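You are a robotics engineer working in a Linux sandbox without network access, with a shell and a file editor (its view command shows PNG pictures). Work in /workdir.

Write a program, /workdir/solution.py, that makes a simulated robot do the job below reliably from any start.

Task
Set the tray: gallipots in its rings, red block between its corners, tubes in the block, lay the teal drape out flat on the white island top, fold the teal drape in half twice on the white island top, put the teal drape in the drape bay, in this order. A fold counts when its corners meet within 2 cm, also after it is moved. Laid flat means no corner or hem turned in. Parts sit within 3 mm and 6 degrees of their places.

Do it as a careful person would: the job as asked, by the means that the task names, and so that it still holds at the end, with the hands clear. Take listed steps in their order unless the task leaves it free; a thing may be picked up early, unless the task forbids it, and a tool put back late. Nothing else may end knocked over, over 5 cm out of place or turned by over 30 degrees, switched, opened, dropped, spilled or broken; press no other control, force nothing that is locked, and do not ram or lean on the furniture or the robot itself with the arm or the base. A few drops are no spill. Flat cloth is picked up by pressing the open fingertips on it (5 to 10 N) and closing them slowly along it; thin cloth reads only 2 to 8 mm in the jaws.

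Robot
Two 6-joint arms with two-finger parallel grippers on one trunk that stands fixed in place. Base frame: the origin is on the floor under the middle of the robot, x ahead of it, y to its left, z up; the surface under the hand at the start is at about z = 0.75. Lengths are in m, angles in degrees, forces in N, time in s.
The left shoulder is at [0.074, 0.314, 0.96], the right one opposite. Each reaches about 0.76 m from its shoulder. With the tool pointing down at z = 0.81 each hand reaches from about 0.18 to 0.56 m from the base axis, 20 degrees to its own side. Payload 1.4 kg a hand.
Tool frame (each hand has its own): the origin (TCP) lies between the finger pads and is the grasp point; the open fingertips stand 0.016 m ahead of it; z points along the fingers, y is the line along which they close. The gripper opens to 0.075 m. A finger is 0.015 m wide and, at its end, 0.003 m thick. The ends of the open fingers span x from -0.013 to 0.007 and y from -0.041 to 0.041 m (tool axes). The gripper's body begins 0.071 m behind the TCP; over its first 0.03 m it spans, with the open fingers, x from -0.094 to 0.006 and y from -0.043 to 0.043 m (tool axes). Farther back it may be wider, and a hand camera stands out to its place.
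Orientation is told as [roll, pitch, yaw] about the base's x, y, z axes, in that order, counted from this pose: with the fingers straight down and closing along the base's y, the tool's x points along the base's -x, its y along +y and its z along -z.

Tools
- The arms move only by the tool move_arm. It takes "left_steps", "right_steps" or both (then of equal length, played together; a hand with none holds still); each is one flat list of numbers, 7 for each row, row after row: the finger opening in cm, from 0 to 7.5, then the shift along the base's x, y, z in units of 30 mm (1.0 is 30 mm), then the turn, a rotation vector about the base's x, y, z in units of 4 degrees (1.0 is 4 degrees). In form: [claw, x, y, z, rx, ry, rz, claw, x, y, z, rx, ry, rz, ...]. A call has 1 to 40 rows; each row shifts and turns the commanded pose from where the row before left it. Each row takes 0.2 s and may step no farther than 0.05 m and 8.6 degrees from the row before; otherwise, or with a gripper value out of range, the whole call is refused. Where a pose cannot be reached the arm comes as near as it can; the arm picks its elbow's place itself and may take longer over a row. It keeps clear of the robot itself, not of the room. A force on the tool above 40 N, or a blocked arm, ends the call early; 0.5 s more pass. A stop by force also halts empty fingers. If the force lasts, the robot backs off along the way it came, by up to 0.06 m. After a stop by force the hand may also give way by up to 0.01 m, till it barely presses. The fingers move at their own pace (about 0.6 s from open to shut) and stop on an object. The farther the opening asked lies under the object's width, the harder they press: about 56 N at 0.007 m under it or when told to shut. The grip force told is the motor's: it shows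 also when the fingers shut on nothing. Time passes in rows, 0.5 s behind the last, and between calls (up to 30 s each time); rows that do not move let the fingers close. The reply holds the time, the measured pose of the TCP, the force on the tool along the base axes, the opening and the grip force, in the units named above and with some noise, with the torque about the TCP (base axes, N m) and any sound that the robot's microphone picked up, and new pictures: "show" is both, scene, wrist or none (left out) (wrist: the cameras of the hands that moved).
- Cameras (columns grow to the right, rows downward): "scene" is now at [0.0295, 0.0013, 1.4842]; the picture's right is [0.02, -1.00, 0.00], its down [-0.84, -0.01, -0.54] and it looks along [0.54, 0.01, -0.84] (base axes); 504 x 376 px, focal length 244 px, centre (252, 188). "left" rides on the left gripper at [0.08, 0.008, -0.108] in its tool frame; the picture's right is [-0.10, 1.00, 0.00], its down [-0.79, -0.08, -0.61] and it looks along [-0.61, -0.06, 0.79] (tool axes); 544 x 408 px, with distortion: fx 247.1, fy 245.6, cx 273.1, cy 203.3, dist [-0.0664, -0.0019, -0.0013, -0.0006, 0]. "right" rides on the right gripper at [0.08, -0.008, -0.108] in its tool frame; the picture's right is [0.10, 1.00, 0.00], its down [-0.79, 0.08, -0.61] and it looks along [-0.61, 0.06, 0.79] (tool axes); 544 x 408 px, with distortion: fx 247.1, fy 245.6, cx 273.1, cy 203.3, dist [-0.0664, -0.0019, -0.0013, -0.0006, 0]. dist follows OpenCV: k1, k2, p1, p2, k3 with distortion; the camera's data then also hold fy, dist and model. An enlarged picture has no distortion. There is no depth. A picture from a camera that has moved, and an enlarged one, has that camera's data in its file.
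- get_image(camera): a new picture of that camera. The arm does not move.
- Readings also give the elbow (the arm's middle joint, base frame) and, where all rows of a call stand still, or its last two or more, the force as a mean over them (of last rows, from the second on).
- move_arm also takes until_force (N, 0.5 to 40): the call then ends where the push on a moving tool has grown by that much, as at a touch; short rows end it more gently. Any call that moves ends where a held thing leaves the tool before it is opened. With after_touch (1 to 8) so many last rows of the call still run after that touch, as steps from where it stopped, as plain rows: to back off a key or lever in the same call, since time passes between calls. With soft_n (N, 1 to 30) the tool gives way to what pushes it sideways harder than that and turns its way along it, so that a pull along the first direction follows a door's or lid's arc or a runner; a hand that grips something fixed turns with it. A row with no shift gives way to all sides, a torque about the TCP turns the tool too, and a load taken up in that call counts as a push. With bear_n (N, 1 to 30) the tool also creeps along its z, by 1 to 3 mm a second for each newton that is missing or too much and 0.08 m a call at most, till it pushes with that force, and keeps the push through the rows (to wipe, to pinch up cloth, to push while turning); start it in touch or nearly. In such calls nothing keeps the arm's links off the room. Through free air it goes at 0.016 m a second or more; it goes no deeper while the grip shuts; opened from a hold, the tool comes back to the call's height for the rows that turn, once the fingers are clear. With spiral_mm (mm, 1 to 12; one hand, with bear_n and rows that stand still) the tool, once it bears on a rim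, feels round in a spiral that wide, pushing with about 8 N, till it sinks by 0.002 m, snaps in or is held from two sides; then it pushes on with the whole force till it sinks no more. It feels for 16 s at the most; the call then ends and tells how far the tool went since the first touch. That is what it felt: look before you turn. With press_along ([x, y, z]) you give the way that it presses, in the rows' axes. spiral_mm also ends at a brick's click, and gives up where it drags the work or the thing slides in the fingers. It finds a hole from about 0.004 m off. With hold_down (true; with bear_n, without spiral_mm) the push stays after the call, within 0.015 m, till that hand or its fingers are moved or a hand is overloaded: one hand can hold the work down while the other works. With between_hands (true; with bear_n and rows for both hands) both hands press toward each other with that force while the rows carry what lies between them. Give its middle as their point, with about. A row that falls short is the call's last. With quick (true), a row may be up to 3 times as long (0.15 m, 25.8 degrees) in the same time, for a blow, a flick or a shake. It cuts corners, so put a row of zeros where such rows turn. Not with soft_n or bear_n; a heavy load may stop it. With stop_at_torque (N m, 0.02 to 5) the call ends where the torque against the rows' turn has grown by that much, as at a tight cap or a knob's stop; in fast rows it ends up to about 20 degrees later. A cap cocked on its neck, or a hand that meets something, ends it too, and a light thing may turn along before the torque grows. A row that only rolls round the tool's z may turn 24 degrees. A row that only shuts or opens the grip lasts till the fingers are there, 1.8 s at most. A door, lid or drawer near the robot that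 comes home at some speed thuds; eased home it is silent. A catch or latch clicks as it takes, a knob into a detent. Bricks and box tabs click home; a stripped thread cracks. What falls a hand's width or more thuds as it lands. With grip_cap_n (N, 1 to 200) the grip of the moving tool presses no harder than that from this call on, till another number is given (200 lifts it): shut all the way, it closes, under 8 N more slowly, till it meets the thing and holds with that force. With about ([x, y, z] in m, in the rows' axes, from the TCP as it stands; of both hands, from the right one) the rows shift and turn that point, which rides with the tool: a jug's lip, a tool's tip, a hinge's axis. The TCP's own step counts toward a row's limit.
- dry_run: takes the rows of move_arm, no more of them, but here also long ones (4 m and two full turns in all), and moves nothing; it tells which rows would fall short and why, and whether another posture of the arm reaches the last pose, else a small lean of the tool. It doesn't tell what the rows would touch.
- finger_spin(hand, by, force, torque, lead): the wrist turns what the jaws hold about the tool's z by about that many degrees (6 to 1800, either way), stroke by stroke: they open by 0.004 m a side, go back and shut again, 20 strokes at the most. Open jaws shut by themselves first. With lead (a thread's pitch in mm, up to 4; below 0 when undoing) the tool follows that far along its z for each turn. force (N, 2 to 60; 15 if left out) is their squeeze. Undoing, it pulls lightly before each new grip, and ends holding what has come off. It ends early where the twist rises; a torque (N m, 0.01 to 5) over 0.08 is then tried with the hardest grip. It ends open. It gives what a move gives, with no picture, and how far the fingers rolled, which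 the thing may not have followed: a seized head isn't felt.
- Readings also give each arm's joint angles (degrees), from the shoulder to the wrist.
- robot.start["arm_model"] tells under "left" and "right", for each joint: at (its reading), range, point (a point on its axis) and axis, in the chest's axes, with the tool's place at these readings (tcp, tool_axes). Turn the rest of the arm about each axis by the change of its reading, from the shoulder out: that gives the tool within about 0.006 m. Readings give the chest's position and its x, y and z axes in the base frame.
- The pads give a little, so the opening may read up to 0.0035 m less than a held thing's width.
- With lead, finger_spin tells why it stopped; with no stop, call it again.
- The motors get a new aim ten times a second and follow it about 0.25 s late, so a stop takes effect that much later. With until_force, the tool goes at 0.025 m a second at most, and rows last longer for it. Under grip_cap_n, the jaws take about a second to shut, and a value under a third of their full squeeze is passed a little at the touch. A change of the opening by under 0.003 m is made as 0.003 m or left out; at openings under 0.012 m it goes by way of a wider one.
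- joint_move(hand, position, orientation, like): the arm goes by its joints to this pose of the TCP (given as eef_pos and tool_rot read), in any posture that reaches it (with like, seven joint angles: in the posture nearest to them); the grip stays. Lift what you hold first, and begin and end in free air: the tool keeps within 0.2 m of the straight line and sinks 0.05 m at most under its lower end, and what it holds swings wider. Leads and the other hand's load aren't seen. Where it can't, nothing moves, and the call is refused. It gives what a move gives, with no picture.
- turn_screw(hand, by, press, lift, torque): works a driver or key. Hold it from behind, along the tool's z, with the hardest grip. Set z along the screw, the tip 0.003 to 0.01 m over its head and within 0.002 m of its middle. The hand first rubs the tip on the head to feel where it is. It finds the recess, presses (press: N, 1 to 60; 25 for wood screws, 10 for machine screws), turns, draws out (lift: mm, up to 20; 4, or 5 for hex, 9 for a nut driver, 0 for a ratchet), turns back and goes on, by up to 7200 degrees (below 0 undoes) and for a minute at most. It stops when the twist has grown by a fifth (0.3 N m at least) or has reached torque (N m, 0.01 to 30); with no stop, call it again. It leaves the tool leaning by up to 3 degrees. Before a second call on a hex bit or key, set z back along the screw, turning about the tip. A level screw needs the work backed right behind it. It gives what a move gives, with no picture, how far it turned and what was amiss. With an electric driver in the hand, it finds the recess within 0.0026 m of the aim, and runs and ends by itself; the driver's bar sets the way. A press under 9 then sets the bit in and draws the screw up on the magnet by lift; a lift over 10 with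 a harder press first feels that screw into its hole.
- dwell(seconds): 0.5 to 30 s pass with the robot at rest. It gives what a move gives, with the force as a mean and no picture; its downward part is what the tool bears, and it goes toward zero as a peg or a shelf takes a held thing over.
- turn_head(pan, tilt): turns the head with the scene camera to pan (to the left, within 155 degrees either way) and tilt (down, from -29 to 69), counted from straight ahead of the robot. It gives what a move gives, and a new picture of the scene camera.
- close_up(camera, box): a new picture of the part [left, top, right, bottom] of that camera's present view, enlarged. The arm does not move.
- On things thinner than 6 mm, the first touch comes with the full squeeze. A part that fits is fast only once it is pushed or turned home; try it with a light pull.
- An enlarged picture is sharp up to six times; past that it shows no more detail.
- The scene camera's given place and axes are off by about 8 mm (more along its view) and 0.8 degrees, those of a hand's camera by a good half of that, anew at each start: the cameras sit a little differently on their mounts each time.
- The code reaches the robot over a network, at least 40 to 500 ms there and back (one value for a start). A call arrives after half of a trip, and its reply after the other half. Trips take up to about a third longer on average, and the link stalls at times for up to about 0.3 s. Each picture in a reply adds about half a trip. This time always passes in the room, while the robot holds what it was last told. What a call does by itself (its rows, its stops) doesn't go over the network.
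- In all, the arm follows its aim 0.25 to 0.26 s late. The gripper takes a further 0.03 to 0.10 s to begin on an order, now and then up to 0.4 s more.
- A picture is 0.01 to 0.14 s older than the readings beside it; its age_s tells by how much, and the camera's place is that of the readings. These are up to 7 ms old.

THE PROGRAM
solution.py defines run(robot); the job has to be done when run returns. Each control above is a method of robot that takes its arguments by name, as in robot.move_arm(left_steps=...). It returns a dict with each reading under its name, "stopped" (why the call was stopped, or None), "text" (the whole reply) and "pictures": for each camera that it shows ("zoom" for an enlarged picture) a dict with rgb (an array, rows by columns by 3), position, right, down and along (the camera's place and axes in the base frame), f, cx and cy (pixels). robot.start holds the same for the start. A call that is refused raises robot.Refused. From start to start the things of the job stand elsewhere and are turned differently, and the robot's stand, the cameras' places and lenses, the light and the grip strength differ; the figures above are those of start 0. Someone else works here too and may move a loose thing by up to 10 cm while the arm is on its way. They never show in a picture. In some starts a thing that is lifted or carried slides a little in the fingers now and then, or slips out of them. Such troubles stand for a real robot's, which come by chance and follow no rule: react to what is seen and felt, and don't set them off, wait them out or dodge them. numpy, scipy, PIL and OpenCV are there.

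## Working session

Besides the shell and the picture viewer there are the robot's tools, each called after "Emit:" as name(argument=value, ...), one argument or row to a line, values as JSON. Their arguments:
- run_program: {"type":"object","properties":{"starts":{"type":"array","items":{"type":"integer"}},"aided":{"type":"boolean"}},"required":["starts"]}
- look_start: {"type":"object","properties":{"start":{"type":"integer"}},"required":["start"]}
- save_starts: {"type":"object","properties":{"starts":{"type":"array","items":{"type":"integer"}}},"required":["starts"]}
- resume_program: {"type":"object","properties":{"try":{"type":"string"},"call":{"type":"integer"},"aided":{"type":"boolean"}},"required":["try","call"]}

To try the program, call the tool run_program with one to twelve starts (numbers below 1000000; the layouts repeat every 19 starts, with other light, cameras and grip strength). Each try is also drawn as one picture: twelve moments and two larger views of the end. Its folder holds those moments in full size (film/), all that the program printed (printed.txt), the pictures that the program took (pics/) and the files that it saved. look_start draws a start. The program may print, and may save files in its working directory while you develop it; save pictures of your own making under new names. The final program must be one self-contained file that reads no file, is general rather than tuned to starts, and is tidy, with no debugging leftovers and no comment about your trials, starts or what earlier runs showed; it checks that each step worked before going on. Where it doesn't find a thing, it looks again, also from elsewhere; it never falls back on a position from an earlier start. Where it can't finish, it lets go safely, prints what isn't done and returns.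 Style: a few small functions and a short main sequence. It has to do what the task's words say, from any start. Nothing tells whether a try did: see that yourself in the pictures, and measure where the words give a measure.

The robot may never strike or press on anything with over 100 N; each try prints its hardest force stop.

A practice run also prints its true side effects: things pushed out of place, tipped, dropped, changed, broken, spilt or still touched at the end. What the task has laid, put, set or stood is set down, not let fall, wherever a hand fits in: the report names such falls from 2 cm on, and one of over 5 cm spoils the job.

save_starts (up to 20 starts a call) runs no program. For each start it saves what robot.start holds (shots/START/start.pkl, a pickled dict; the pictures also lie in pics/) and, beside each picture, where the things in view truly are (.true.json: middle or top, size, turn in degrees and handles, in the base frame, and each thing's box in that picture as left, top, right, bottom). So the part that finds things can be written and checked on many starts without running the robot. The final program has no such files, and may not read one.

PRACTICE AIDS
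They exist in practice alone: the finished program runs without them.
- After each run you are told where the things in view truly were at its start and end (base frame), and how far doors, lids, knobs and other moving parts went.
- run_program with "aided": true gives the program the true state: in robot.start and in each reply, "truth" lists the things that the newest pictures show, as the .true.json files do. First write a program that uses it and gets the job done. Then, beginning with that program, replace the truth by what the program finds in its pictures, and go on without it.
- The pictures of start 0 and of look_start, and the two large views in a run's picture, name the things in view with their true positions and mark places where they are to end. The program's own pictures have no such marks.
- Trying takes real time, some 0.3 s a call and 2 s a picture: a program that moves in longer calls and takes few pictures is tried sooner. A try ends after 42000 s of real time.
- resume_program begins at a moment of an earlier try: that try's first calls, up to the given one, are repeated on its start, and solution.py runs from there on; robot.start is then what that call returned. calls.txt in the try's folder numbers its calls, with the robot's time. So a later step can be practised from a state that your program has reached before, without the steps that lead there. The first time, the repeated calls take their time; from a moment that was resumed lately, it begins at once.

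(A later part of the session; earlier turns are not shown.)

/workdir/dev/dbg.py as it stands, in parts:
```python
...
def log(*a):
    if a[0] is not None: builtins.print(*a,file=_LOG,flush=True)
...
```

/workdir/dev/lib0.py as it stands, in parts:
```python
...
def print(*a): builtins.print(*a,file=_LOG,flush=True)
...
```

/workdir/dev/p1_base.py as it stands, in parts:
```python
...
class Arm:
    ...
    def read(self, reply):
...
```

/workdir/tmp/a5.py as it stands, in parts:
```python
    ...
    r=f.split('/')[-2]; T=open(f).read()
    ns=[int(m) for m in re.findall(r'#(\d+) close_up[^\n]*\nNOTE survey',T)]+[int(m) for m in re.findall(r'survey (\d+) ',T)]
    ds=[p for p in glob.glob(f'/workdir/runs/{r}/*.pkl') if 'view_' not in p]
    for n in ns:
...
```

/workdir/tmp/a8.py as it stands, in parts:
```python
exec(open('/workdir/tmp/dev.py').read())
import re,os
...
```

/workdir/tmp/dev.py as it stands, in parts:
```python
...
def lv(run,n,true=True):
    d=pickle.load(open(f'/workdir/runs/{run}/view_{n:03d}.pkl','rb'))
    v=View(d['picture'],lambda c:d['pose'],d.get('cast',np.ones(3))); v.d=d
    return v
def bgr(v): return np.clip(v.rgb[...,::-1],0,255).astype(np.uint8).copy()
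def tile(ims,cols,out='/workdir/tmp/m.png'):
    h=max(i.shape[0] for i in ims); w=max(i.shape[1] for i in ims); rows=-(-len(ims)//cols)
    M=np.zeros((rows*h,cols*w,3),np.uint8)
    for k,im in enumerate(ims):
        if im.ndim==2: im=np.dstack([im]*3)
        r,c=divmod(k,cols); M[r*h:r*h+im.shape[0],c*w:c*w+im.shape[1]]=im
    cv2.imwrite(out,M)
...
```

Emit:
run_program(
  starts=[37,38,41,43,46,47,50,51,52,53,54,55],
  aided=true,
)

```text
start 37: the program ran to its end; ended at 718 s after 444 calls; force stops 0; side effects: none; picture: runs/100_start37/film.png
truly, at the start (base frame, m): steel gallipot middle [0.264, 0.394, 0.765], turned 2.0 degrees; steel gallipot middle [0.339, 0.383, 0.765], turned -96.0 degrees; red tube block middle [0.463, 0.364, 0.764], turned -113.0 degrees; flushing tube middle [0.559, 0.379, 0.794], turned -73.0 degrees; flushing tube middle [0.601, 0.392, 0.794], turned -73.0 degrees; teal drape middle [0.411, -0.253, 0.756], its own corners [[0.267, -0.152, 0.751], [0.363, -0.491, 0.751], [0.529, -0.342, 0.751], [0.439, -0.018, 0.751]], 48% lying open; white island top top [0.475, -0.165, 0.75], turned -90.0 degrees; drape bay top [0.486, 0.18, 0.754], turned -90.0 degrees; transfer tray middle [0.428, 0.18, 0.76], turned -90.0 degrees; island labels drawer middle [0.36, 0.115, 0.617], slid to 0.0 (shut 0.0, open 0.361)
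truly, at the end (base frame, m): steel gallipot middle [0.299, 0.268, 0.769], turned -22.0 degrees; steel gallipot middle [0.3, 0.197, 0.769], turned -111.0 degrees; red tube block middle [0.3, 0.106, 0.768], turned -91.0 degrees; flushing tube middle [0.3, 0.09, 0.799], turned -130.0 degrees; flushing tube middle [0.3, 0.122, 0.799], turned -130.0 degrees; teal drape middle [0.488, 0.183, 0.759], its own corners [[0.574, 0.071, 0.759], [0.58, 0.09, 0.76], [0.554, 0.084, 0.759], [0.569, 0.08, 0.755]], 26% lying open; white island top top [0.475, -0.165, 0.75], turned -90.0 degrees; drape bay top [0.486, 0.18, 0.754], turned -90.0 degrees; island denuding drawer middle [0.36, -0.495, 0.617], slid to 0.0 (shut 0.0, open 0.361); yellow carry incubator lid middle [0.329, -0.905, 0.913], turned to -0.0 degrees (shut 0.0, open 95.0); yellow carry incubator middle [0.34, -0.905, 0.838], turned 90.0 degrees
truly, parts that move: island labels drawer slides from 0 (shut) to 361 (open) mm: 0 at the start, 0 to 0 on the way, 0 at the end; island denuding drawer slides from 0 (shut) to 361 (open) mm: 0 at the start, 0 to 0 on the way, 0 at the end; yellow carry incubator lid turns from 0 (shut) to 95 (open) degrees: -0 at the start, -0 to -0 on the way, -0 at the end; island tissue drawer slides from 0 (shut) to 361 (open) mm: 0 at the start, 0 to 0 on the way, 0 at the end; island blocks drawer slides from 0 (shut) to 361 (open) mm: 0 at the start, 0 to 0 on the way, 0 at the end; island fourth cable flap turns from 0 (shut) to 95 (open) degrees: -0 at the start, -0 to -0 on the way, -0 at the end; island third cable flap turns from 0 (shut) to 95 (open) degrees: -0 at the start, -0 to -0 on the way, -0 at the end

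start 38: the program ran to its end; ended at 636 s after 447 calls; force stops 0; side effects: none; picture: runs/100_start38/film.png
truly, at the start (base frame, m): steel gallipot middle [0.287, 0.375, 0.765], turned -32.0 degrees; steel gallipot middle [0.36, 0.375, 0.765], turned -90.0 degrees; red tube block middle [0.425, 0.362, 0.764], turned -100.0 degrees; flushing tube middle [0.519, 0.37, 0.794], turned -107.0 degrees; flushing tube middle [0.561, 0.357, 0.794], turned -107.0 degrees; teal drape middle [0.434, -0.245, 0.756], its own corners [[0.354, -0.088, 0.751], [0.28, -0.433, 0.751], [0.496, -0.38, 0.751], [0.569, -0.05, 0.751]], 48% lying open; white island top top [0.475, -0.165, 0.75], turned -90.0 degrees; drape bay top [0.486, 0.18, 0.754], turned -90.0 degrees; transfer tray middle [0.428, 0.18, 0.76], turned -90.0 degrees; white tube stand middle [0.54, 0.363, 0.763], turned -107.0 degrees; island labels drawer middle [0.36, 0.115, 0.617], slid to 0.0 (shut 0.0, open 0.361)
truly, at the end (base frame, m): steel gallipot middle [0.299, 0.198, 0.769], turned -48.0 degrees; steel gallipot middle [0.3, 0.269, 0.769], turned -104.0 degrees; red tube block middle [0.301, 0.105, 0.768], turned -90.0 degrees; flushing tube middle [0.299, 0.087, 0.799], turned -169.0 degrees; flushing tube middle [0.301, 0.121, 0.799], turned -168.0 degrees; teal drape middle [0.487, 0.177, 0.76], its own corners [[0.554, 0.067, 0.757], [0.561, 0.06, 0.759], [0.552, 0.066, 0.761], [0.55, 0.068, 0.755]], 25% lying open; white island top top [0.475, -0.165, 0.75], turned -90.0 degrees; drape bay top [0.486, 0.18, 0.754], turned -90.0 degrees; island denuding drawer middle [0.36, -0.495, 0.617], slid to 0.0 (shut 0.0, open 0.361); yellow carry incubator lid middle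 [0.329, -0.905, 0.913], turned to -0.0 degrees (shut 0.0, open 95.0); yellow carry incubator middle [0.34, -0.905, 0.838], turned 90.0 degrees; white tube stand middle [0.537, 0.363, 0.763], turned -108.0 degrees
truly, parts that move: island labels drawer slides from 0 (shut) to 361 (open) mm: 0 at the start, 0 to 0 on the way, 0 at the end; island denuding drawer slides from 0 (shut) to 361 (open) mm: 0 at the start, 0 to 0 on the way, 0 at the end; yellow carry incubator lid turns from 0 (shut) to 95 (open) degrees: -0 at the start, -0 to -0 on the way, -0 at the end; island tissue drawer slides from 0 (shut) to 361 (open) mm: 0 at the start, 0 to 0 on the way, 0 at the end; island fourth cable flap turns from 0 (shut) to 95 (open) degrees: -0 at the start, -0 to -0 on the way, -0 at the end; island blocks drawer slides from 0 (shut) to 361 (open) mm: 0 at the start, 0 to 0 on the way, 0 at the end; island third cable flap turns from 0 (shut) to 95 (open) degrees: -0 at the start, -0 to -0 on the way, -0 at the end

start 41: the program ran to its end; ended at 783 s after 441 calls; force stops 0; side effects: none; picture: runs/100_start41/film.png
truly, at the start (base frame, m): steel gallipot middle [0.314, 0.423, 0.765], turned 122.0 degrees; steel gallipot middle [0.399, 0.449, 0.765], turned -63.0 degrees; red tube block middle [0.531, 0.421, 0.764], turned -99.0 degrees; flushing tube middle [0.629, 0.447, 0.794], turned -86.0 degrees; flushing tube middle [0.673, 0.45, 0.794], turned -86.0 degrees; teal drape middle [0.429, -0.178, 0.756], its own corners [[0.363, -0.015, 0.751], [0.259, -0.352, 0.751], [0.479, -0.318, 0.751], [0.58, 0.004, 0.751]], 47% lying open; white island top top [0.525, -0.115, 0.75], turned -90.0 degrees; drape bay top [0.536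, 0.23, 0.754], turned -90.0 degrees; transfer tray middle [0.478, 0.23, 0.76], turned -90.0 degrees; white tube stand middle [0.651, 0.449, 0.763], turned -86.0 degrees; island labels drawer middle [0.41, 0.165, 0.617], slid to 0.0 (shut 0.0, open 0.361)
truly, at the end (base frame, m): steel gallipot middle [0.35, 0.248, 0.769], turned 93.0 degrees; steel gallipot middle [0.35, 0.317, 0.769], turned -89.0 degrees; red tube block middle [0.35, 0.155, 0.768], turned -91.0 degrees; flushing tube middle [0.35, 0.14, 0.799], turned -147.0 degrees; flushing tube middle [0.35, 0.171, 0.799], turned -146.0 degrees; teal drape middle [0.539, 0.234, 0.759], its own corners [[0.613, 0.12, 0.757], [0.609, 0.127, 0.758], [0.599, 0.127, 0.76], [0.611, 0.12, 0.755]], 25% lying open; white island top top [0.525, -0.115, 0.75], turned -90.0 degrees; drape bay top [0.536, 0.23, 0.754], turned -90.0 degrees; yellow carry incubator lid middle [0.379, -0.855, 0.913], turned to -0.0 degrees (shut 0.0, open 95.0); yellow carry incubator middle [0.39, -0.855, 0.838], turned 90.0 degrees; island denuding drawer middle [0.41, -0.445, 0.617], slid to 0.0 (shut 0.0, open 0.361); yellow carry incubator power switch middle [0.522, -0.793, 0.807], turned to -11.0 degrees (shut -11.0, open 11.0); yellow carry incubator latch middle [0.497, -0.855, 0.933], turned to 0.0 degrees (shut 0.0, open 90.0); transfer tray middle [0.478, 0.23, 0.76], turned -90.0 degrees
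truly, parts that move: island labels drawer slides from 0 (shut) to 361 (open) mm: 0 at the start, 0 to 0 on the way, 0 at the end; island denuding drawer slides from 0 (shut) to 361 (open) mm: 0 at the start, 0 to 0 on the way, 0 at the end; yellow carry incubator lid turns from 0 (shut) to 95 (open) degrees: -0 at the start, -0 to -0 on the way, -0 at the end; island tissue drawer slides from 0 (shut) to 361 (open) mm: 0 at the start, 0 to 0 on the way, 0 at the end; island blocks drawer slides from 0 (shut) to 361 (open) mm: 0 at the start, 0 to 0 on the way, 0 at the end; yellow carry incubator power switch turns from -11 (shut) to 11 (open) degrees: -11 at the start, -11 to -11 on the way, -11 at the end; yellow carry incubator latch turns from 0 (shut) to 90 (open) degrees: 0 at the start, 0 to 0 on the way, 0 at the end; island fourth cable flap turns from 0 (shut) to 95 (open) degrees: -0 at the start, -0 to -0 on the way, -0 at the end

start 43: the program ran to its end; ended at 659 s after 405 calls; force stops 0; side effects: none; picture: runs/100_start43/film.png
truly, at the start (base frame, m): steel gallipot middle [0.297, 0.436, 0.765], turned -108.0 degrees; steel gallipot middle [0.391, 0.409, 0.765], turned -100.0 degrees; red tube block middle [0.505, 0.425, 0.764], turned -90.0 degrees; flushing tube middle [0.578, 0.427, 0.794], turned -68.0 degrees; flushing tube middle [0.619, 0.443, 0.794], turned -68.0 degrees; teal drape middle [0.461, -0.187, 0.756], its own corners [[0.399, -0.021, 0.751], [0.286, -0.355, 0.751], [0.508, -0.327, 0.751], [0.617, -0.009, 0.751]], 48% lying open; white island top top [0.525, -0.115, 0.75], turned -90.0 degrees; drape bay top [0.536, 0.23, 0.754], turned -90.0 degrees; transfer tray middle [0.478, 0.23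, 0.76], turned -90.0 degrees; island labels drawer middle [0.41, 0.165, 0.617], slid to 0.0 (shut 0.0, open 0.361)
truly, at the end (base frame, m): steel gallipot middle [0.349, 0.318, 0.77], turned -137.0 degrees; steel gallipot middle [0.349, 0.248, 0.769], turned -118.0 degrees; red tube block middle [0.349, 0.156, 0.768], turned -90.0 degrees; flushing tube middle [0.35, 0.14, 0.799], turned -129.0 degrees; flushing tube middle [0.349, 0.172, 0.799], turned -130.0 degrees; teal drape middle [0.475, -0.156, 0.751], its own corners [[0.283, 0.048, 0.751], [0.295, -0.287, 0.765], [0.655, -0.355, 0.751], [0.696, 0.0, 0.751]], 99% lying open; white island top top [0.525, -0.115, 0.75], turned -90.0 degrees; drape bay top [0.536, 0.23, 0.754], turned -90.0 degrees; yellow carry incubator lid middle [0.379, -0.855, 0.913], turned to -0.0 degrees (shut 0.0, open 95.0); yellow carry incubator middle [0.39, -0.855, 0.838], turned 90.0 degrees; island denuding drawer middle [0.41, -0.445, 0.617], slid to 0.0 (shut 0.0, open 0.361)
truly, parts that move: island labels drawer slides from 0 (shut) to 361 (open) mm: 0 at the start, 0 to 0 on the way, 0 at the end; island denuding drawer slides from 0 (shut) to 361 (open) mm: 0 at the start, 0 to 0 on the way, 0 at the end; yellow carry incubator lid turns from 0 (shut) to 95 (open) degrees: -0 at the start, -0 to -0 on the way, -0 at the end; island tissue drawer slides from 0 (shut) to 361 (open) mm: 0 at the start, 0 to 0 on the way, 0 at the end; island fourth cable flap turns from 0 (shut) to 95 (open) degrees: -0 at the start, -0 to -0 on the way, -0 at the end; island blocks drawer slides from 0 (shut) to 361 (open) mm: 0 at the start, 0 to 0 on the way, 0 at the end; island third cable flap turns from 0 (shut) to 95 (open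) degrees: -0 at the start, -0 to -0 on the way, -0 at the end
Stopped because the drape would not lie flat. Not done: lay the drape out flat, fold the drape in half, fold it in half again, put the drape in its bay.

start 46: the program ran to its end; ended at 648 s after 436 calls; force stops 0; side effects: none; picture: runs/100_start46/film.png
truly, at the start (base frame, m): steel gallipot middle [0.248, 0.361, 0.765], turned -91.0 degrees; steel gallipot middle [0.371, 0.371, 0.765], turned -70.0 degrees; red tube block middle [0.494, 0.393, 0.764], turned -120.0 degrees; flushing tube middle [0.58, 0.377, 0.794], turned -67.0 degrees; flushing tube middle [0.621, 0.395, 0.794], turned -67.0 degrees; teal drape middle [0.418, -0.247, 0.756], its own corners [[0.322, -0.099, 0.751], [0.283, -0.45, 0.751], [0.492, -0.375, 0.751], [0.533, -0.041, 0.751]], 48% lying open; white island top top [0.475, -0.165, 0.75], turned -90.0 degrees; drape bay top [0.486, 0.18, 0.754], turned -90.0 degrees; transfer tray middle [0.428, 0.18, 0.76], turned -90.0 degrees; island labels drawer middle [0.36, 0.115, 0.617], slid to 0.0 (shut 0.0, open 0.361)
truly, at the end (base frame, m): steel gallipot middle [0.3, 0.199, 0.769], turned -107.0 degrees; steel gallipot middle [0.3, 0.268, 0.769], turned -82.0 degrees; red tube block middle [0.3, 0.106, 0.768], turned -91.0 degrees; flushing tube middle [0.3, 0.09, 0.799], turned -125.0 degrees; flushing tube middle [0.3, 0.122, 0.799], turned -126.0 degrees; teal drape middle [0.49, 0.18, 0.759], its own corners [[0.572, 0.067, 0.759], [0.575, 0.081, 0.758], [0.557, 0.087, 0.762], [0.574, 0.079, 0.755]], 25% lying open; white island top top [0.475, -0.165, 0.75], turned -90.0 degrees; drape bay top [0.486, 0.18, 0.754], turned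 -90.0 degrees; island denuding drawer middle [0.36, -0.495, 0.617], slid to 0.0 (shut 0.0, open 0.361); yellow carry incubator lid middle [0.329, -0.905, 0.913], turned to -0.0 degrees (shut 0.0, open 95.0); yellow carry incubator middle [0.34, -0.905, 0.838], turned 90.0 degrees
truly, parts that move: island labels drawer slides from 0 (shut) to 361 (open) mm: 0 at the start, 0 to 0 on the way, 0 at the end; island denuding drawer slides from 0 (shut) to 361 (open) mm: 0 at the start, 0 to 0 on the way, 0 at the end; yellow carry incubator lid turns from 0 (shut) to 95 (open) degrees: -0 at the start, -0 to -0 on the way, -0 at the end; island tissue drawer slides from 0 (shut) to 361 (open) mm: 0 at the start, 0 to 0 on the way, 0 at the end; island blocks drawer slides from 0 (shut) to 361 (open) mm: 0 at the start, 0 to 0 on the way, 0 at the end; island fourth cable flap turns from 0 (shut) to 95 (open) degrees: -0 at the start, -0 to -0 on the way, -0 at the end; island third cable flap turns from 0 (shut) to 95 (open) degrees: -0 at the start, -0 to -0 on the way, -0 at the end

start 47: the program ran to its end; ended at 787 s after 431 calls; force stops 0; side effects: none; picture: runs/100_start47/film.png
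truly, at the start (base frame, m): steel gallipot middle [0.295, 0.306, 0.765], turned -78.0 degrees; steel gallipot middle [0.361, 0.283, 0.765], turned -91.0 degrees; red tube block middle [0.435, 0.279, 0.764], turned -99.0 degrees; flushing tube middle [0.529, 0.255, 0.794], turned -75.0 degrees; flushing tube middle [0.571, 0.266, 0.794], turned -75.0 degrees; teal drape middle [0.462, -0.344, 0.756], its own corners [[0.314, -0.248, 0.751], [0.423, -0.584, 0.751], [0.583, -0.43, 0.751], [0.482, -0.108, 0.751]], 48% lying open; white island top top [0.475, -0.265, 0.75], turned -90.0 degrees; drape bay top [0.486, 0.08, 0.754], turned -90.0 degrees; transfer tray middle [0.428, 0.08, 0.76], turned -90.0 degrees; island labels drawer middle [0.36, 0.015, 0.617], slid to 0.0 (shut 0.0, open 0.361); white tube stand middle [0.55, 0.261, 0.763], turned -75.0 degrees
truly, at the end (base frame, m): steel gallipot middle [0.3, 0.168, 0.77], turned -79.0 degrees; steel gallipot middle [0.3, 0.099, 0.769], turned -88.0 degrees; red tube block middle [0.3, 0.005, 0.768], turned -92.0 degrees; flushing tube middle [0.298, -0.013, 0.799], turned -126.0 degrees; flushing tube middle [0.301, 0.021, 0.799], turned -124.0 degrees; teal drape middle [0.484, 0.08, 0.76], its own corners [[0.55, -0.031, 0.757], [0.556, -0.038, 0.757], [0.548, -0.024, 0.761], [0.547, -0.028, 0.755]], 26% lying open; white island top top [0.475, -0.265, 0.75], turned -90.0 degrees; drape bay top [0.486, 0.08, 0.754], turned -90.0 degrees; island denuding drawer middle [0.36, -0.595, 0.617], slid to 0.0 (shut 0.0, open 0.361)
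truly, parts that move: island labels drawer slides from 0 (shut) to 361 (open) mm: 0 at the start, 0 to 0 on the way, 0 at the end; island denuding drawer slides from 0 (shut) to 361 (open) mm: 0 at the start, 0 to 0 on the way, 0 at the end; island third cable flap turns from 0 (shut) to 95 (open) degrees: -0 at the start, -0 to -0 on the way, -0 at the end; island blocks drawer slides from 0 (shut) to 361 (open) mm: 0 at the start, 0 to 0 on the way, 0 at the end; island fourth cable flap turns from 0 (shut) to 95 (open) degrees: -0 at the start, -0 to -0 on the way, -0 at the end
Stopped because the drape does not lie within its bay. Not done: put the drape in its bay.

start 50: the program ran to its end; ended at 415 s after 432 calls; force stops 0; side effects: none; picture: runs/100_start50/film.png
truly, at the start (base frame, m): steel gallipot middle [0.283, 0.428, 0.765], turned 62.0 degrees; steel gallipot middle [0.395, 0.436, 0.765], turned -93.0 degrees; red tube block middle [0.462, 0.448, 0.764], turned -90.0 degrees; flushing tube middle [0.583, 0.406, 0.794], turned -89.0 degrees; flushing tube middle [0.627, 0.407, 0.794], turned -89.0 degrees; teal drape middle [0.436, -0.18, 0.756], its own corners [[0.328, -0.041, 0.751], [0.319, -0.394, 0.751], [0.522, -0.301, 0.751], [0.532, 0.036, 0.751]], 48% lying open; white island top top [0.475, -0.115, 0.75], turned -90.0 degrees; drape bay top [0.486, 0.23, 0.754], turned -90.0 degrees; transfer tray middle [0.428, 0.23, 0.76], turned -90.0 degrees; island labels drawer middle [0.36, 0.165, 0.617], slid to 0.0 (shut 0.0, open 0.361); white tube stand middle [0.605, 0.406, 0.763], turned -89.0 degrees
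truly, at the end (base frame, m): steel gallipot middle [0.299, 0.248, 0.769], turned 30.0 degrees; steel gallipot middle [0.299, 0.318, 0.769], turned -115.0 degrees; red tube block middle [0.3, 0.156, 0.768], turned -90.0 degrees; flushing tube middle [0.301, 0.14, 0.799], turned -146.0 degrees; flushing tube middle [0.268, 0.122, 0.772], turned -156.0 degrees; teal drape middle [0.436, -0.18, 0.756], its own corners [[0.328, -0.041, 0.751], [0.319, -0.394, 0.751], [0.522, -0.301, 0.751], [0.532, 0.036, 0.751]], 48% lying open; white island top top [0.475, -0.115, 0.75], turned -90.0 degrees; transfer tray middle [0.428, 0.23, 0.76], turned -90.0 degrees; island labels drawer middle [0.36, 0.165, 0.617], slid to 0.0 (shut 0.0, open 0.361); white tube stand middle [0.601, 0.406, 0.763], turned -89.0 degrees
truly, parts that move: island labels drawer slides from 0 (shut) to 361 (open) mm: 0 at the start, 0 to 0 on the way, 0 at the end; island denuding drawer slides from 0 (shut) to 361 (open) mm: 0 at the start, 0 to 0 on the way, 0 at the end; yellow carry incubator lid turns from 0 (shut) to 95 (open) degrees: -0 at the start, -0 to -0 on the way, -0 at the end; yellow carry incubator latch turns from 0 (shut) to 90 (open) degrees: 0 at the start, 0 to 0 on the way, 0 at the end; island tissue drawer slides from 0 (shut) to 361 (open) mm: 0 at the start, 0 to 0 on the way, 0 at the end; island fourth cable flap turns from 0 (shut) to 95 (open) degrees: -0 at the start, -0 to -0 on the way, -0 at the end
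Stopped because a place is out of the left arm's reach. Not done: set the tray, lay the drape out flat, fold the drape in half, fold it in half again, put the drape in its bay.

start 51: the program ran to its end; ended at 745 s after 494 calls; force stops 0; side effects: none; picture: runs/100_start51/film.png
truly, at the start (base frame, m): steel gallipot middle [0.247, 0.454, 0.765], turned 100.0 degrees; steel gallipot middle [0.361, 0.408, 0.765], turned -108.0 degrees; red tube block middle [0.432, 0.428, 0.764], turned -86.0 degrees; flushing tube middle [0.516, 0.416, 0.794], turned -62.0 degrees; flushing tube middle [0.555, 0.437, 0.794], turned -62.0 degrees; teal drape middle [0.36, -0.146, 0.756], its own corners [[0.237, -0.018, 0.751], [0.267, -0.37, 0.751], [0.458, -0.257, 0.751], [0.432, 0.08, 0.751]], 47% lying open; white island top top [0.475, -0.115, 0.75], turned -90.0 degrees; drape bay top [0.486, 0.23, 0.754], turned -90.0 degrees; transfer tray middle [0.428, 0.23, 0.76], turned -90.0 degrees; island labels drawer middle [0.36, 0.165, 0.617], slid to 0.0 (shut 0.0, open 0.361); white tube stand middle [0.535, 0.427, 0.763], turned -62.0 degrees
truly, at the end (base frame, m): steel gallipot middle [0.299, 0.318, 0.769], turned 61.0 degrees; steel gallipot middle [0.299, 0.248, 0.769], turned -129.0 degrees; red tube block middle [0.301, 0.156, 0.768], turned -90.0 degrees; flushing tube middle [0.301, 0.14, 0.799], turned -124.0 degrees; flushing tube middle [0.301, 0.171, 0.799], turned -124.0 degrees; teal drape middle [0.483, 0.221, 0.759], its own corners [[0.542, 0.104, 0.756], [0.556, 0.104, 0.761], [0.54, 0.112, 0.761], [0.546, 0.114, 0.755]], 27% lying open; white island top top [0.475, -0.115, 0.75], turned -90.0 degrees; drape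 bay top [0.486, 0.23, 0.754], turned -90.0 degrees; yellow carry incubator lid middle [0.329, -0.855, 0.913], turned to -0.0 degrees (shut 0.0, open 95.0); island denuding drawer middle [0.36, -0.445, 0.617], slid to 0.0 (shut 0.0, open 0.361); yellow carry incubator middle [0.34, -0.855, 0.838], turned 90.0 degrees; yellow carry incubator latch middle [0.447, -0.855, 0.933], turned to 0.0 degrees (shut 0.0, open 90.0); white tube stand middle [0.533, 0.426, 0.763], turned -62.0 degrees; transfer tray middle [0.428, 0.23, 0.76], turned -90.0 degrees
truly, parts that move: island labels drawer slides from 0 (shut) to 361 (open) mm: 0 at the start, 0 to 0 on the way, 0 at the end; island denuding drawer slides from 0 (shut) to 361 (open) mm: 0 at the start, 0 to 0 on the way, 0 at the end; yellow carry incubator lid turns from 0 (shut) to 95 (open) degrees: -0 at the start, -0 to -0 on the way, -0 at the end; yellow carry incubator latch turns from 0 (shut) to 90 (open) degrees: 0 at the start, 0 to 0 on the way, 0 at the end; island tissue drawer slides from 0 (shut) to 361 (open) mm: 0 at the start, 0 to 0 on the way, 0 at the end; island blocks drawer slides from 0 (shut) to 361 (open) mm: 0 at the start, 0 to 0 on the way, 0 at the end; island fourth cable flap turns from 0 (shut) to 95 (open) degrees: -0 at the start, -0 to -0 on the way, -0 at the end; island third cable flap turns from 0 (shut) to 95 (open) degrees: -0 at the start, -0 to -0 on the way, -0 at the end
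Stopped because the drape does not lie within its bay. Not done: put the drape in its bay.

start 52: the program ran to its end; ended at 683 s after 405 calls; force stops 0; side effects: none; picture: runs/100_start52/film.png
truly, at the start (base frame, m): steel gallipot middle [0.297, 0.261, 0.765], turned -72.0 degrees; steel gallipot middle [0.381, 0.255, 0.765], turned 105.0 degrees; red tube block middle [0.491, 0.275, 0.764], turned -83.0 degrees; flushing tube middle [0.564, 0.294, 0.794], turned -93.0 degrees; flushing tube middle [0.608, 0.292, 0.794], turned -93.0 degrees; teal drape middle [0.379, -0.332, 0.756], its own corners [[0.26, -0.202, 0.751], [0.279, -0.554, 0.751], [0.473, -0.445, 0.751], [0.458, -0.109, 0.751]], 47% lying open; white island top top [0.475, -0.265, 0.75], turned -90.0 degrees; drape bay top [0.486, 0.08, 0.754], turned -90.0 degrees; transfer tray middle [0.428, 0.08, 0.76], turned -90.0 degrees; island labels drawer middle [0.36, 0.015, 0.617], slid to 0.0 (shut 0.0, open 0.361); white tube stand middle [0.586, 0.293, 0.763], turned -93.0 degrees
truly, at the end (base frame, m): steel gallipot middle [0.299, 0.099, 0.769], turned -62.0 degrees; steel gallipot middle [0.3, 0.169, 0.769], turned 89.0 degrees; red tube block middle [0.3, 0.005, 0.768], turned -91.0 degrees; flushing tube middle [0.3, -0.011, 0.799], turned -147.0 degrees; flushing tube middle [0.3, 0.021, 0.799], turned -144.0 degrees; teal drape middle [0.491, 0.092, 0.76], its own corners [[0.561, -0.013, 0.756], [0.589, 0.001, 0.755], [0.575, -0.014, 0.757], [0.562, -0.012, 0.755]], 25% lying open; white island top top [0.475, -0.265, 0.75], turned -90.0 degrees; drape bay top [0.486, 0.08, 0.754], turned -90.0 degrees; island denuding drawer middle [0.36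, -0.595, 0.617], slid to 0.0 (shut 0.0, open 0.361)
truly, parts that move: island labels drawer slides from 0 (shut) to 361 (open) mm: 0 at the start, 0 to 0 on the way, 0 at the end; island denuding drawer slides from 0 (shut) to 361 (open) mm: 0 at the start, 0 to 0 on the way, 0 at the end; island tissue drawer slides from 0 (shut) to 361 (open) mm: 0 at the start, 0 to 0 on the way, 0 at the end; island blocks drawer slides from 0 (shut) to 361 (open) mm: 0 at the start, 0 to 0 on the way, 0 at the end; island fourth cable flap turns from 0 (shut) to 95 (open) degrees: -0 at the start, -0 to -0 on the way, -0 at the end; island third cable flap turns from 0 (shut) to 95 (open) degrees: -0 at the start, -0 to -0 on the way, -0 at the end

start 53: the program ran to its end; ended at 333 s after 228 calls; force stops 0; side effects: none; picture: runs/100_start53/film.png
truly, at the start (base frame, m): steel gallipot middle [0.284, 0.257, 0.765], turned -91.0 degrees; steel gallipot middle [0.36, 0.287, 0.765], turned 32.0 degrees; red tube block middle [0.437, 0.266, 0.764], turned -104.0 degrees; flushing tube middle [0.498, 0.283, 0.794], turned -99.0 degrees; flushing tube middle [0.542, 0.276, 0.794], turned -99.0 degrees; teal drape middle [0.414, -0.339, 0.756], its own corners [[0.265, -0.245, 0.751], [0.379, -0.579, 0.751], [0.537, -0.422, 0.751], [0.43, -0.102, 0.751]], 48% lying open; white island top top [0.475, -0.265, 0.75], turned -90.0 degrees; drape bay top [0.486, 0.08, 0.754], turned -90.0 degrees; transfer tray middle [0.428, 0.08, 0.76], turned -90.0 degrees; white tube stand middle [0.52, 0.279, 0.763], turned -99.0 degrees; island labels drawer middle [0.36, 0.015, 0.617], slid to 0.0 (shut 0.0, open 0.361)
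truly, at the end (base frame, m): steel gallipot middle [0.3, 0.097, 0.769], turned -76.0 degrees; steel gallipot middle [0.3, 0.168, 0.769], turned 35.0 degrees; red tube block middle [0.3, 0.004, 0.768], turned -91.0 degrees; flushing tube middle [0.298, -0.014, 0.799], turned -148.0 degrees; flushing tube middle [0.301, 0.02, 0.799], turned -148.0 degrees; teal drape middle [0.414, -0.339, 0.756], its own corners [[0.265, -0.245, 0.751], [0.379, -0.579, 0.751], [0.537, -0.422, 0.751], [0.43, -0.102, 0.751]], 48% lying open; white island top top [0.475, -0.265, 0.75], turned -90.0 degrees; drape bay top [0.486, 0.08, 0.754], turned -90.0 degrees; island denuding drawer middle [0.36, -0.595, 0.617], slid to 0.0 (shut 0.0, open 0.361); white tube stand middle [0.517, 0.278, 0.763], turned -100.0 degrees
truly, parts that move: island labels drawer slides from 0 (shut) to 361 (open) mm: 0 at the start, 0 to 0 on the way, 0 at the end; island denuding drawer slides from 0 (shut) to 361 (open) mm: 0 at the start, 0 to 0 on the way, 0 at the end
Stopped because no tube was found standing free. Not done: set the tray, lay the drape out flat, fold the drape in half, fold it in half again, put the drape in its bay.

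start 54: the program ran to its end; ended at 691 s after 461 calls; force stops 0; side effects: none; picture: runs/100_start54/film.png
truly, at the start (base frame, m): steel gallipot middle [0.262, 0.363, 0.765], turned -61.0 degrees; steel gallipot middle [0.371, 0.385, 0.765], turned -90.0 degrees; red tube block middle [0.444, 0.384, 0.764], turned -98.0 degrees; flushing tube middle [0.533, 0.353, 0.794], turned -83.0 degrees; flushing tube middle [0.577, 0.358, 0.794], turned -83.0 degrees; teal drape middle [0.407, -0.274, 0.756], its own corners [[0.333, -0.114, 0.751], [0.246, -0.456, 0.751], [0.464, -0.411, 0.751], [0.549, -0.084, 0.751]], 48% lying open; white island top top [0.475, -0.165, 0.75], turned -90.0 degrees; drape bay top [0.486, 0.18, 0.754], turned -90.0 degrees; transfer tray middle [0.428, 0.18, 0.76], turned -90.0 degrees; island labels drawer middle [0.36, 0.115, 0.617], slid to 0.0 (shut 0.0, open 0.361); white tube stand middle [0.555, 0.356, 0.763], turned -83.0 degrees
truly, at the end (base frame, m): steel gallipot middle [0.299, 0.198, 0.769], turned -75.0 degrees; steel gallipot middle [0.299, 0.268, 0.769], turned -105.0 degrees; red tube block middle [0.3, 0.105, 0.768], turned -91.0 degrees; flushing tube middle [0.3, 0.09, 0.799], turned -143.0 degrees; flushing tube middle [0.3, 0.121, 0.799], turned -140.0 degrees; teal drape middle [0.484, 0.178, 0.759], its own corners [[0.548, 0.057, 0.756], [0.552, 0.059, 0.757], [0.542, 0.068, 0.762], [0.549, 0.069, 0.755]], 25% lying open; white island top top [0.475, -0.165, 0.75], turned -90.0 degrees; drape bay top [0.486, 0.18, 0.754], turned -90.0 degrees; island denuding drawer middle [0.36, -0.495, 0.617], slid to 0.0 (shut 0.0, open 0.361); yellow carry incubator lid middle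 [0.329, -0.905, 0.913], turned to -0.0 degrees (shut 0.0, open 95.0); yellow carry incubator middle [0.34, -0.905, 0.838], turned 90.0 degrees
truly, parts that move: island labels drawer slides from 0 (shut) to 361 (open) mm: 0 at the start, 0 to 0 on the way, 0 at the end; island denuding drawer slides from 0 (shut) to 361 (open) mm: 0 at the start, 0 to 0 on the way, 0 at the end; yellow carry incubator lid turns from 0 (shut) to 95 (open) degrees: -0 at the start, -0 to -0 on the way, -0 at the end; island tissue drawer slides from 0 (shut) to 361 (open) mm: 0 at the start, 0 to 0 on the way, 0 at the end; island fourth cable flap turns from 0 (shut) to 95 (open) degrees: -0 at the start, -0 to -0 on the way, -0 at the end; island blocks drawer slides from 0 (shut) to 361 (open) mm: 0 at the start, 0 to 0 on the way, 0 at the end; island third cable flap turns from 0 (shut) to 95 (open) degrees: -0 at the start, -0 to -0 on the way, -0 at the end; yellow carry incubator power switch turns from -11 (shut) to 11 (open) degrees: -11 at the start, -11 to -11 on the way, -11 at the end
Stopped because the drape does not lie within its bay. Not done: put the drape in its bay.

start 55: the program ran to its end; ended at 665 s after 443 calls; force stops 0; side effects: none; picture: runs/100_start55/film.png
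truly, at the start (base frame, m): steel gallipot middle [0.27, 0.384, 0.765], turned -102.0 degrees; steel gallipot middle [0.338, 0.396, 0.765], turned 77.0 degrees; red tube block middle [0.433, 0.363, 0.764], turned -89.0 degrees; flushing tube middle [0.504, 0.361, 0.794], turned -74.0 degrees; flushing tube middle [0.546, 0.373, 0.794], turned -74.0 degrees; teal drape middle [0.376, -0.252, 0.756], its own corners [[0.3, -0.092, 0.751], [0.216, -0.435, 0.751], [0.434, -0.387, 0.751], [0.516, -0.061, 0.751]], 48% lying open; white island top top [0.475, -0.165, 0.75], turned -90.0 degrees; drape bay top [0.486, 0.18, 0.754], turned -90.0 degrees; transfer tray middle [0.428, 0.18, 0.76], turned -90.0 degrees; island labels drawer middle [0.36, 0.115, 0.617], slid to 0.0 (shut 0.0, open 0.361); white tube stand middle [0.525, 0.367, 0.763], turned -74.0 degrees
truly, at the end (base frame, m): steel gallipot middle [0.301, 0.198, 0.769], turned -126.0 degrees; steel gallipot middle [0.3, 0.269, 0.769], turned 56.0 degrees; red tube block middle [0.3, 0.104, 0.768], turned -90.0 degrees; flushing tube middle [0.301, 0.089, 0.799], turned -128.0 degrees; flushing tube middle [0.301, 0.12, 0.799], turned -134.0 degrees; teal drape middle [0.483, 0.176, 0.76], its own corners [[0.56, 0.071, 0.758], [0.555, 0.066, 0.758], [0.538, 0.074, 0.762], [0.573, 0.077, 0.756]], 26% lying open; white island top top [0.475, -0.165, 0.75], turned -90.0 degrees; drape bay top [0.486, 0.18, 0.754], turned -90.0 degrees; island denuding drawer middle [0.36, -0.495, 0.617], slid to 0.0 (shut 0.0, open 0.361); yellow carry incubator lid middle [0.329, -0.905, 0.913], turned to -0.0 degrees (shut 0.0, open 95.0); white tube stand middle [0.522, 0.366, 0.763], turned -74.0 degrees; yellow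 carry incubator middle [0.34, -0.905, 0.838], turned 90.0 degrees
truly, parts that move: island labels drawer slides from 0 (shut) to 361 (open) mm: 0 at the start, 0 to 0 on the way, 0 at the end; island denuding drawer slides from 0 (shut) to 361 (open) mm: 0 at the start, 0 to 0 on the way, 0 at the end; yellow carry incubator lid turns from 0 (shut) to 95 (open) degrees: -0 at the start, -0 to -0 on the way, -0 at the end; island tissue drawer slides from 0 (shut) to 361 (open) mm: 0 at the start, 0 to 0 on the way, 0 at the end; island blocks drawer slides from 0 (shut) to 361 (open) mm: 0 at the start, 0 to 0 on the way, 0 at the end; island fourth cable flap turns from 0 (shut) to 95 (open) degrees: -0 at the start, -0 to -0 on the way, -0 at the end; island third cable flap turns from 0 (shut) to 95 (open) degrees: -0 at the start, -0 to -0 on the way, -0 at the end
```

```bash
cd /workdir; grep -h -c "key nudge" runs/100_*/log.txt | tr '\n' ' '; grep "SLIPPED" runs/100_*/log.txt | cut -c6-110; cat > tmp/st.py <<'EOF'
import sys,glob,re
for d in sorted(glob.glob(f'/workdir/runs/{sys.argv[1]}*'),key=lambda s:int(s.split('start')[1])):
    T=open(d+'/log.txt').read(); o=[]
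    for name,v,m in re.findall(r'NOTE (?:key )?(fold_once|turned|fold_again|fold_strip|p|s|h|c|b) (\[\[.*\]\]) max (\d+)',T):
        v=eval(v); o.append(f"{name[-4:]} "+' '.join(f'{a[0]},{a[1]}' for a in v)+f' ={m}')
    print(d.split('start')[1],'|'.join(o),re.findall(r'key bay (.*)',T))
EOF
python3 tmp/st.py 100
```

```text
3 2 0 0 0 0 0 0 0 0 2 0 100_start47/log.txt:NOTE key SLIPPED the red block is not in the fingers
100_start47/log.txt:NOTE key SLIPPED the red block is not where it was seen
37 once 5,4 18,9 =20|rned 5,-8 8,-18 =20|gain 7,-11 9,9 4,21 =32|p 6,-11 8,9 0,16 =27|s 6,-11 10,9 3,17 =28|h 6,-12 10,8 2,15 =27|c 4,-10 11,9 1,16 =26|b 5,-9 11,10 1,17 =26|b 5,-9 11,10 -12,4 =23|b 5,-9 11,10 -15,4 =26 ['[-89, -107] [109, 130]', '[-93, -107] [114, 122]', '[-94, -107] [113, 121]']
38 once -1,0 3,11 =22|rned 2,-1 10,-2 =21|gain 1,-7 9,-13 7,-6 =16|p 1,-7 9,-14 6,-7 =17|s 1,-6 9,-14 7,-7 =17|h 2,-6 9,-13 5,-7 =16|c 4,-1 11,-8 3,-3 =14|b 4,-1 11,-8 2,-2 =14 ['[-101, -118] [120, 120]']
41 once -3,-2 3,10 =18|rned 0,2 9,-2 =19|gain 5,-5 2,-5 1,0 =7|p 5,-5 1,-5 -3,-2 =9|s 4,-5 1,-5 -2,0 =8|h 4,-5 1,-1 -3,3 =11|c 2,-1 -2,6 -8,9 =14|b 3,0 -1,7 -8,10 =15|b 2,0 -1,7 -9,9 =14|b 2,0 -2,7 -12,7 =15 ['[-103, -108] [115, 123]', '[-102, -108] [116, 123]', '[-102, -108] [117, 123]']
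43  []
46 once 2,-9 10,8 =19|rned -5,-6 6,-9 =18|gain -3,-15 6,-3 3,7 =22|p -2,-14 5,-2 -1,8 =22|s -3,-15 5,-2 -1,7 =22|h -4,-15 5,-2 -3,8 =23|c -2,-13 5,1 -5,9 =22|b -2,-12 5,2 -6,10 =22|b -3,-12 5,2 -10,9 =22|b -2,-12 1,2 -17,8 =25 ['[-90, -110] [115, 122]', '[-90, -110] [119, 121]', '[-89, -110] [118, 120]']
47 once -1,1 4,9 =13|rned 3,-1 6,-4 =13|gain 2,-5 9,-11 11,0 =14|p 2,-6 9,-12 10,-1 =15|s 2,-6 9,-12 10,-2 =15|h 2,-6 9,-12 9,-3 =15|c 3,-3 10,-11 7,-2 =14|b 3,-2 10,-10 6,-1 =14|b 3,-3 9,-10 3,1 =13|b 3,-3 9,-10 1,4 =16 ['[-99, -117] [123, 120]', '[-100, -117] [127, 121]', '[-103, -117] [128, 121]']
50  []
51 once 4,-3 4,3 =19|rned -1,-8 1,-3 =17|gain -5,-13 10,-12 4,-10 =15|p -5,-13 10,-12 3,-11 =15|s -6,-12 9,-13 2,-11 =15|h -6,-11 8,-13 2,-11 =15|c -4,-9 10,-9 2,-9 =16|b -4,-10 9,-10 1,-10 =15|b -3,-10 10,-10 -5,-7 =15|b -4,-10 10,-10 -6,-2 =17 ['[-103, -124] [128, 119]', '[-108, -124] [132, 119]', '[-110, -124] [128, 119]']
52 once -2,-3 2,5 =17|rned -2,-1 4,-2 =14|gain 0,-5 10,6 9,4 =14|p 0,-5 10,6 9,4 =14|s 0,-5 13,6 13,5 =17|h 0,-5 19,10 18,9 =24|c -1,-1 28,13 24,12 =32|b -1,-1 27,13 24,12 =31|b -1,-1 27,13 13,-2 =31 ['[-85, -91] [106, 130]', '[-85, -93] [107, 119]']
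53  []
54 once -44,-33 9,12 =66|rned 1,-11 10,-7 =20|gain -4,-15 3,-16 2,-7 =16|p -4,-15 1,-14 -3,-5 =15|s -4,-15 2,-14 -3,-5 =15|h -4,-15 1,-15 -4,-6 =15|c -1,-11 3,-9 -5,-2 =11|b -1,-12 3,-10 -5,-2 =12|b -1,-12 3,-10 -6,-2 =13|b -1,-12 3,-10 -7,-1 =14 ['[-112, -121] [123, 126]', '[-113, -121] [123, 127]', '[-112, -121] [123, 127]']
55 once -18,-16 9,8 =33|rned -16,14 8,-8 =32|gain -2,-8 0,-16 -2,-8 =16|p -1,-8 1,-16 -5,-10 =16|s -2,-8 0,-17 -5,-11 =17|h -1,-8 2,-16 -5,-10 =16|c -2,-8 2,-15 -8,-11 =15|b -2,-8 2,-15 -8,-11 =15|b -1,-8 -3,-14 -19,-7 =21|b -13,-6 -18,-11 -35,-3 =35 ['[-90, -117] [133, 116]', '[-90, -116] [132, 117]', '[-95, -113] [115, 118]']
```

```bash
cd /workdir && cat > tmp/vs.py <<'EOF'
# vs.py RUN stage cols scale [starts]: last head zoom before the DUMP of a stage (or 'end')
exec(open('/workdir/tmp/dev.py').read())
import re
ims=[]
for d in sorted(glob.glob(f'/workdir/runs/{sys.argv[1]}*'),key=lambda s:int(s.split('start')[1])):
    if len(sys.argv)>5 and d.split('start')[1] not in sys.argv[5].split(','): continue
    for st in sys.argv[2].split(','):
        T=open(d+'/log.txt').read(); r=d.split('/')[-1]
        if st!='end':
            if st not in T: continue
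            T=T.split(st)[0]
        n=int(re.findall(r"#(\d+) close_up[^\n]*'scene'",T)[-1])
        im=cv2.resize(bgr(lv(r,n)),None,fx=float(sys.argv[4]),fy=float(sys.argv[4]),interpolation=cv2.INTER_AREA); cv2.putText(im,f'{r[-2:]}#{n}',(3,12),0,0.42,(0,0,255)); ims.append(im)
tile(ims,int(sys.argv[3]))
EOF
python3 tmp/vs.py 100 "DUMP fold_once,key bay" 6 0.55
```

```text
(no output)
```

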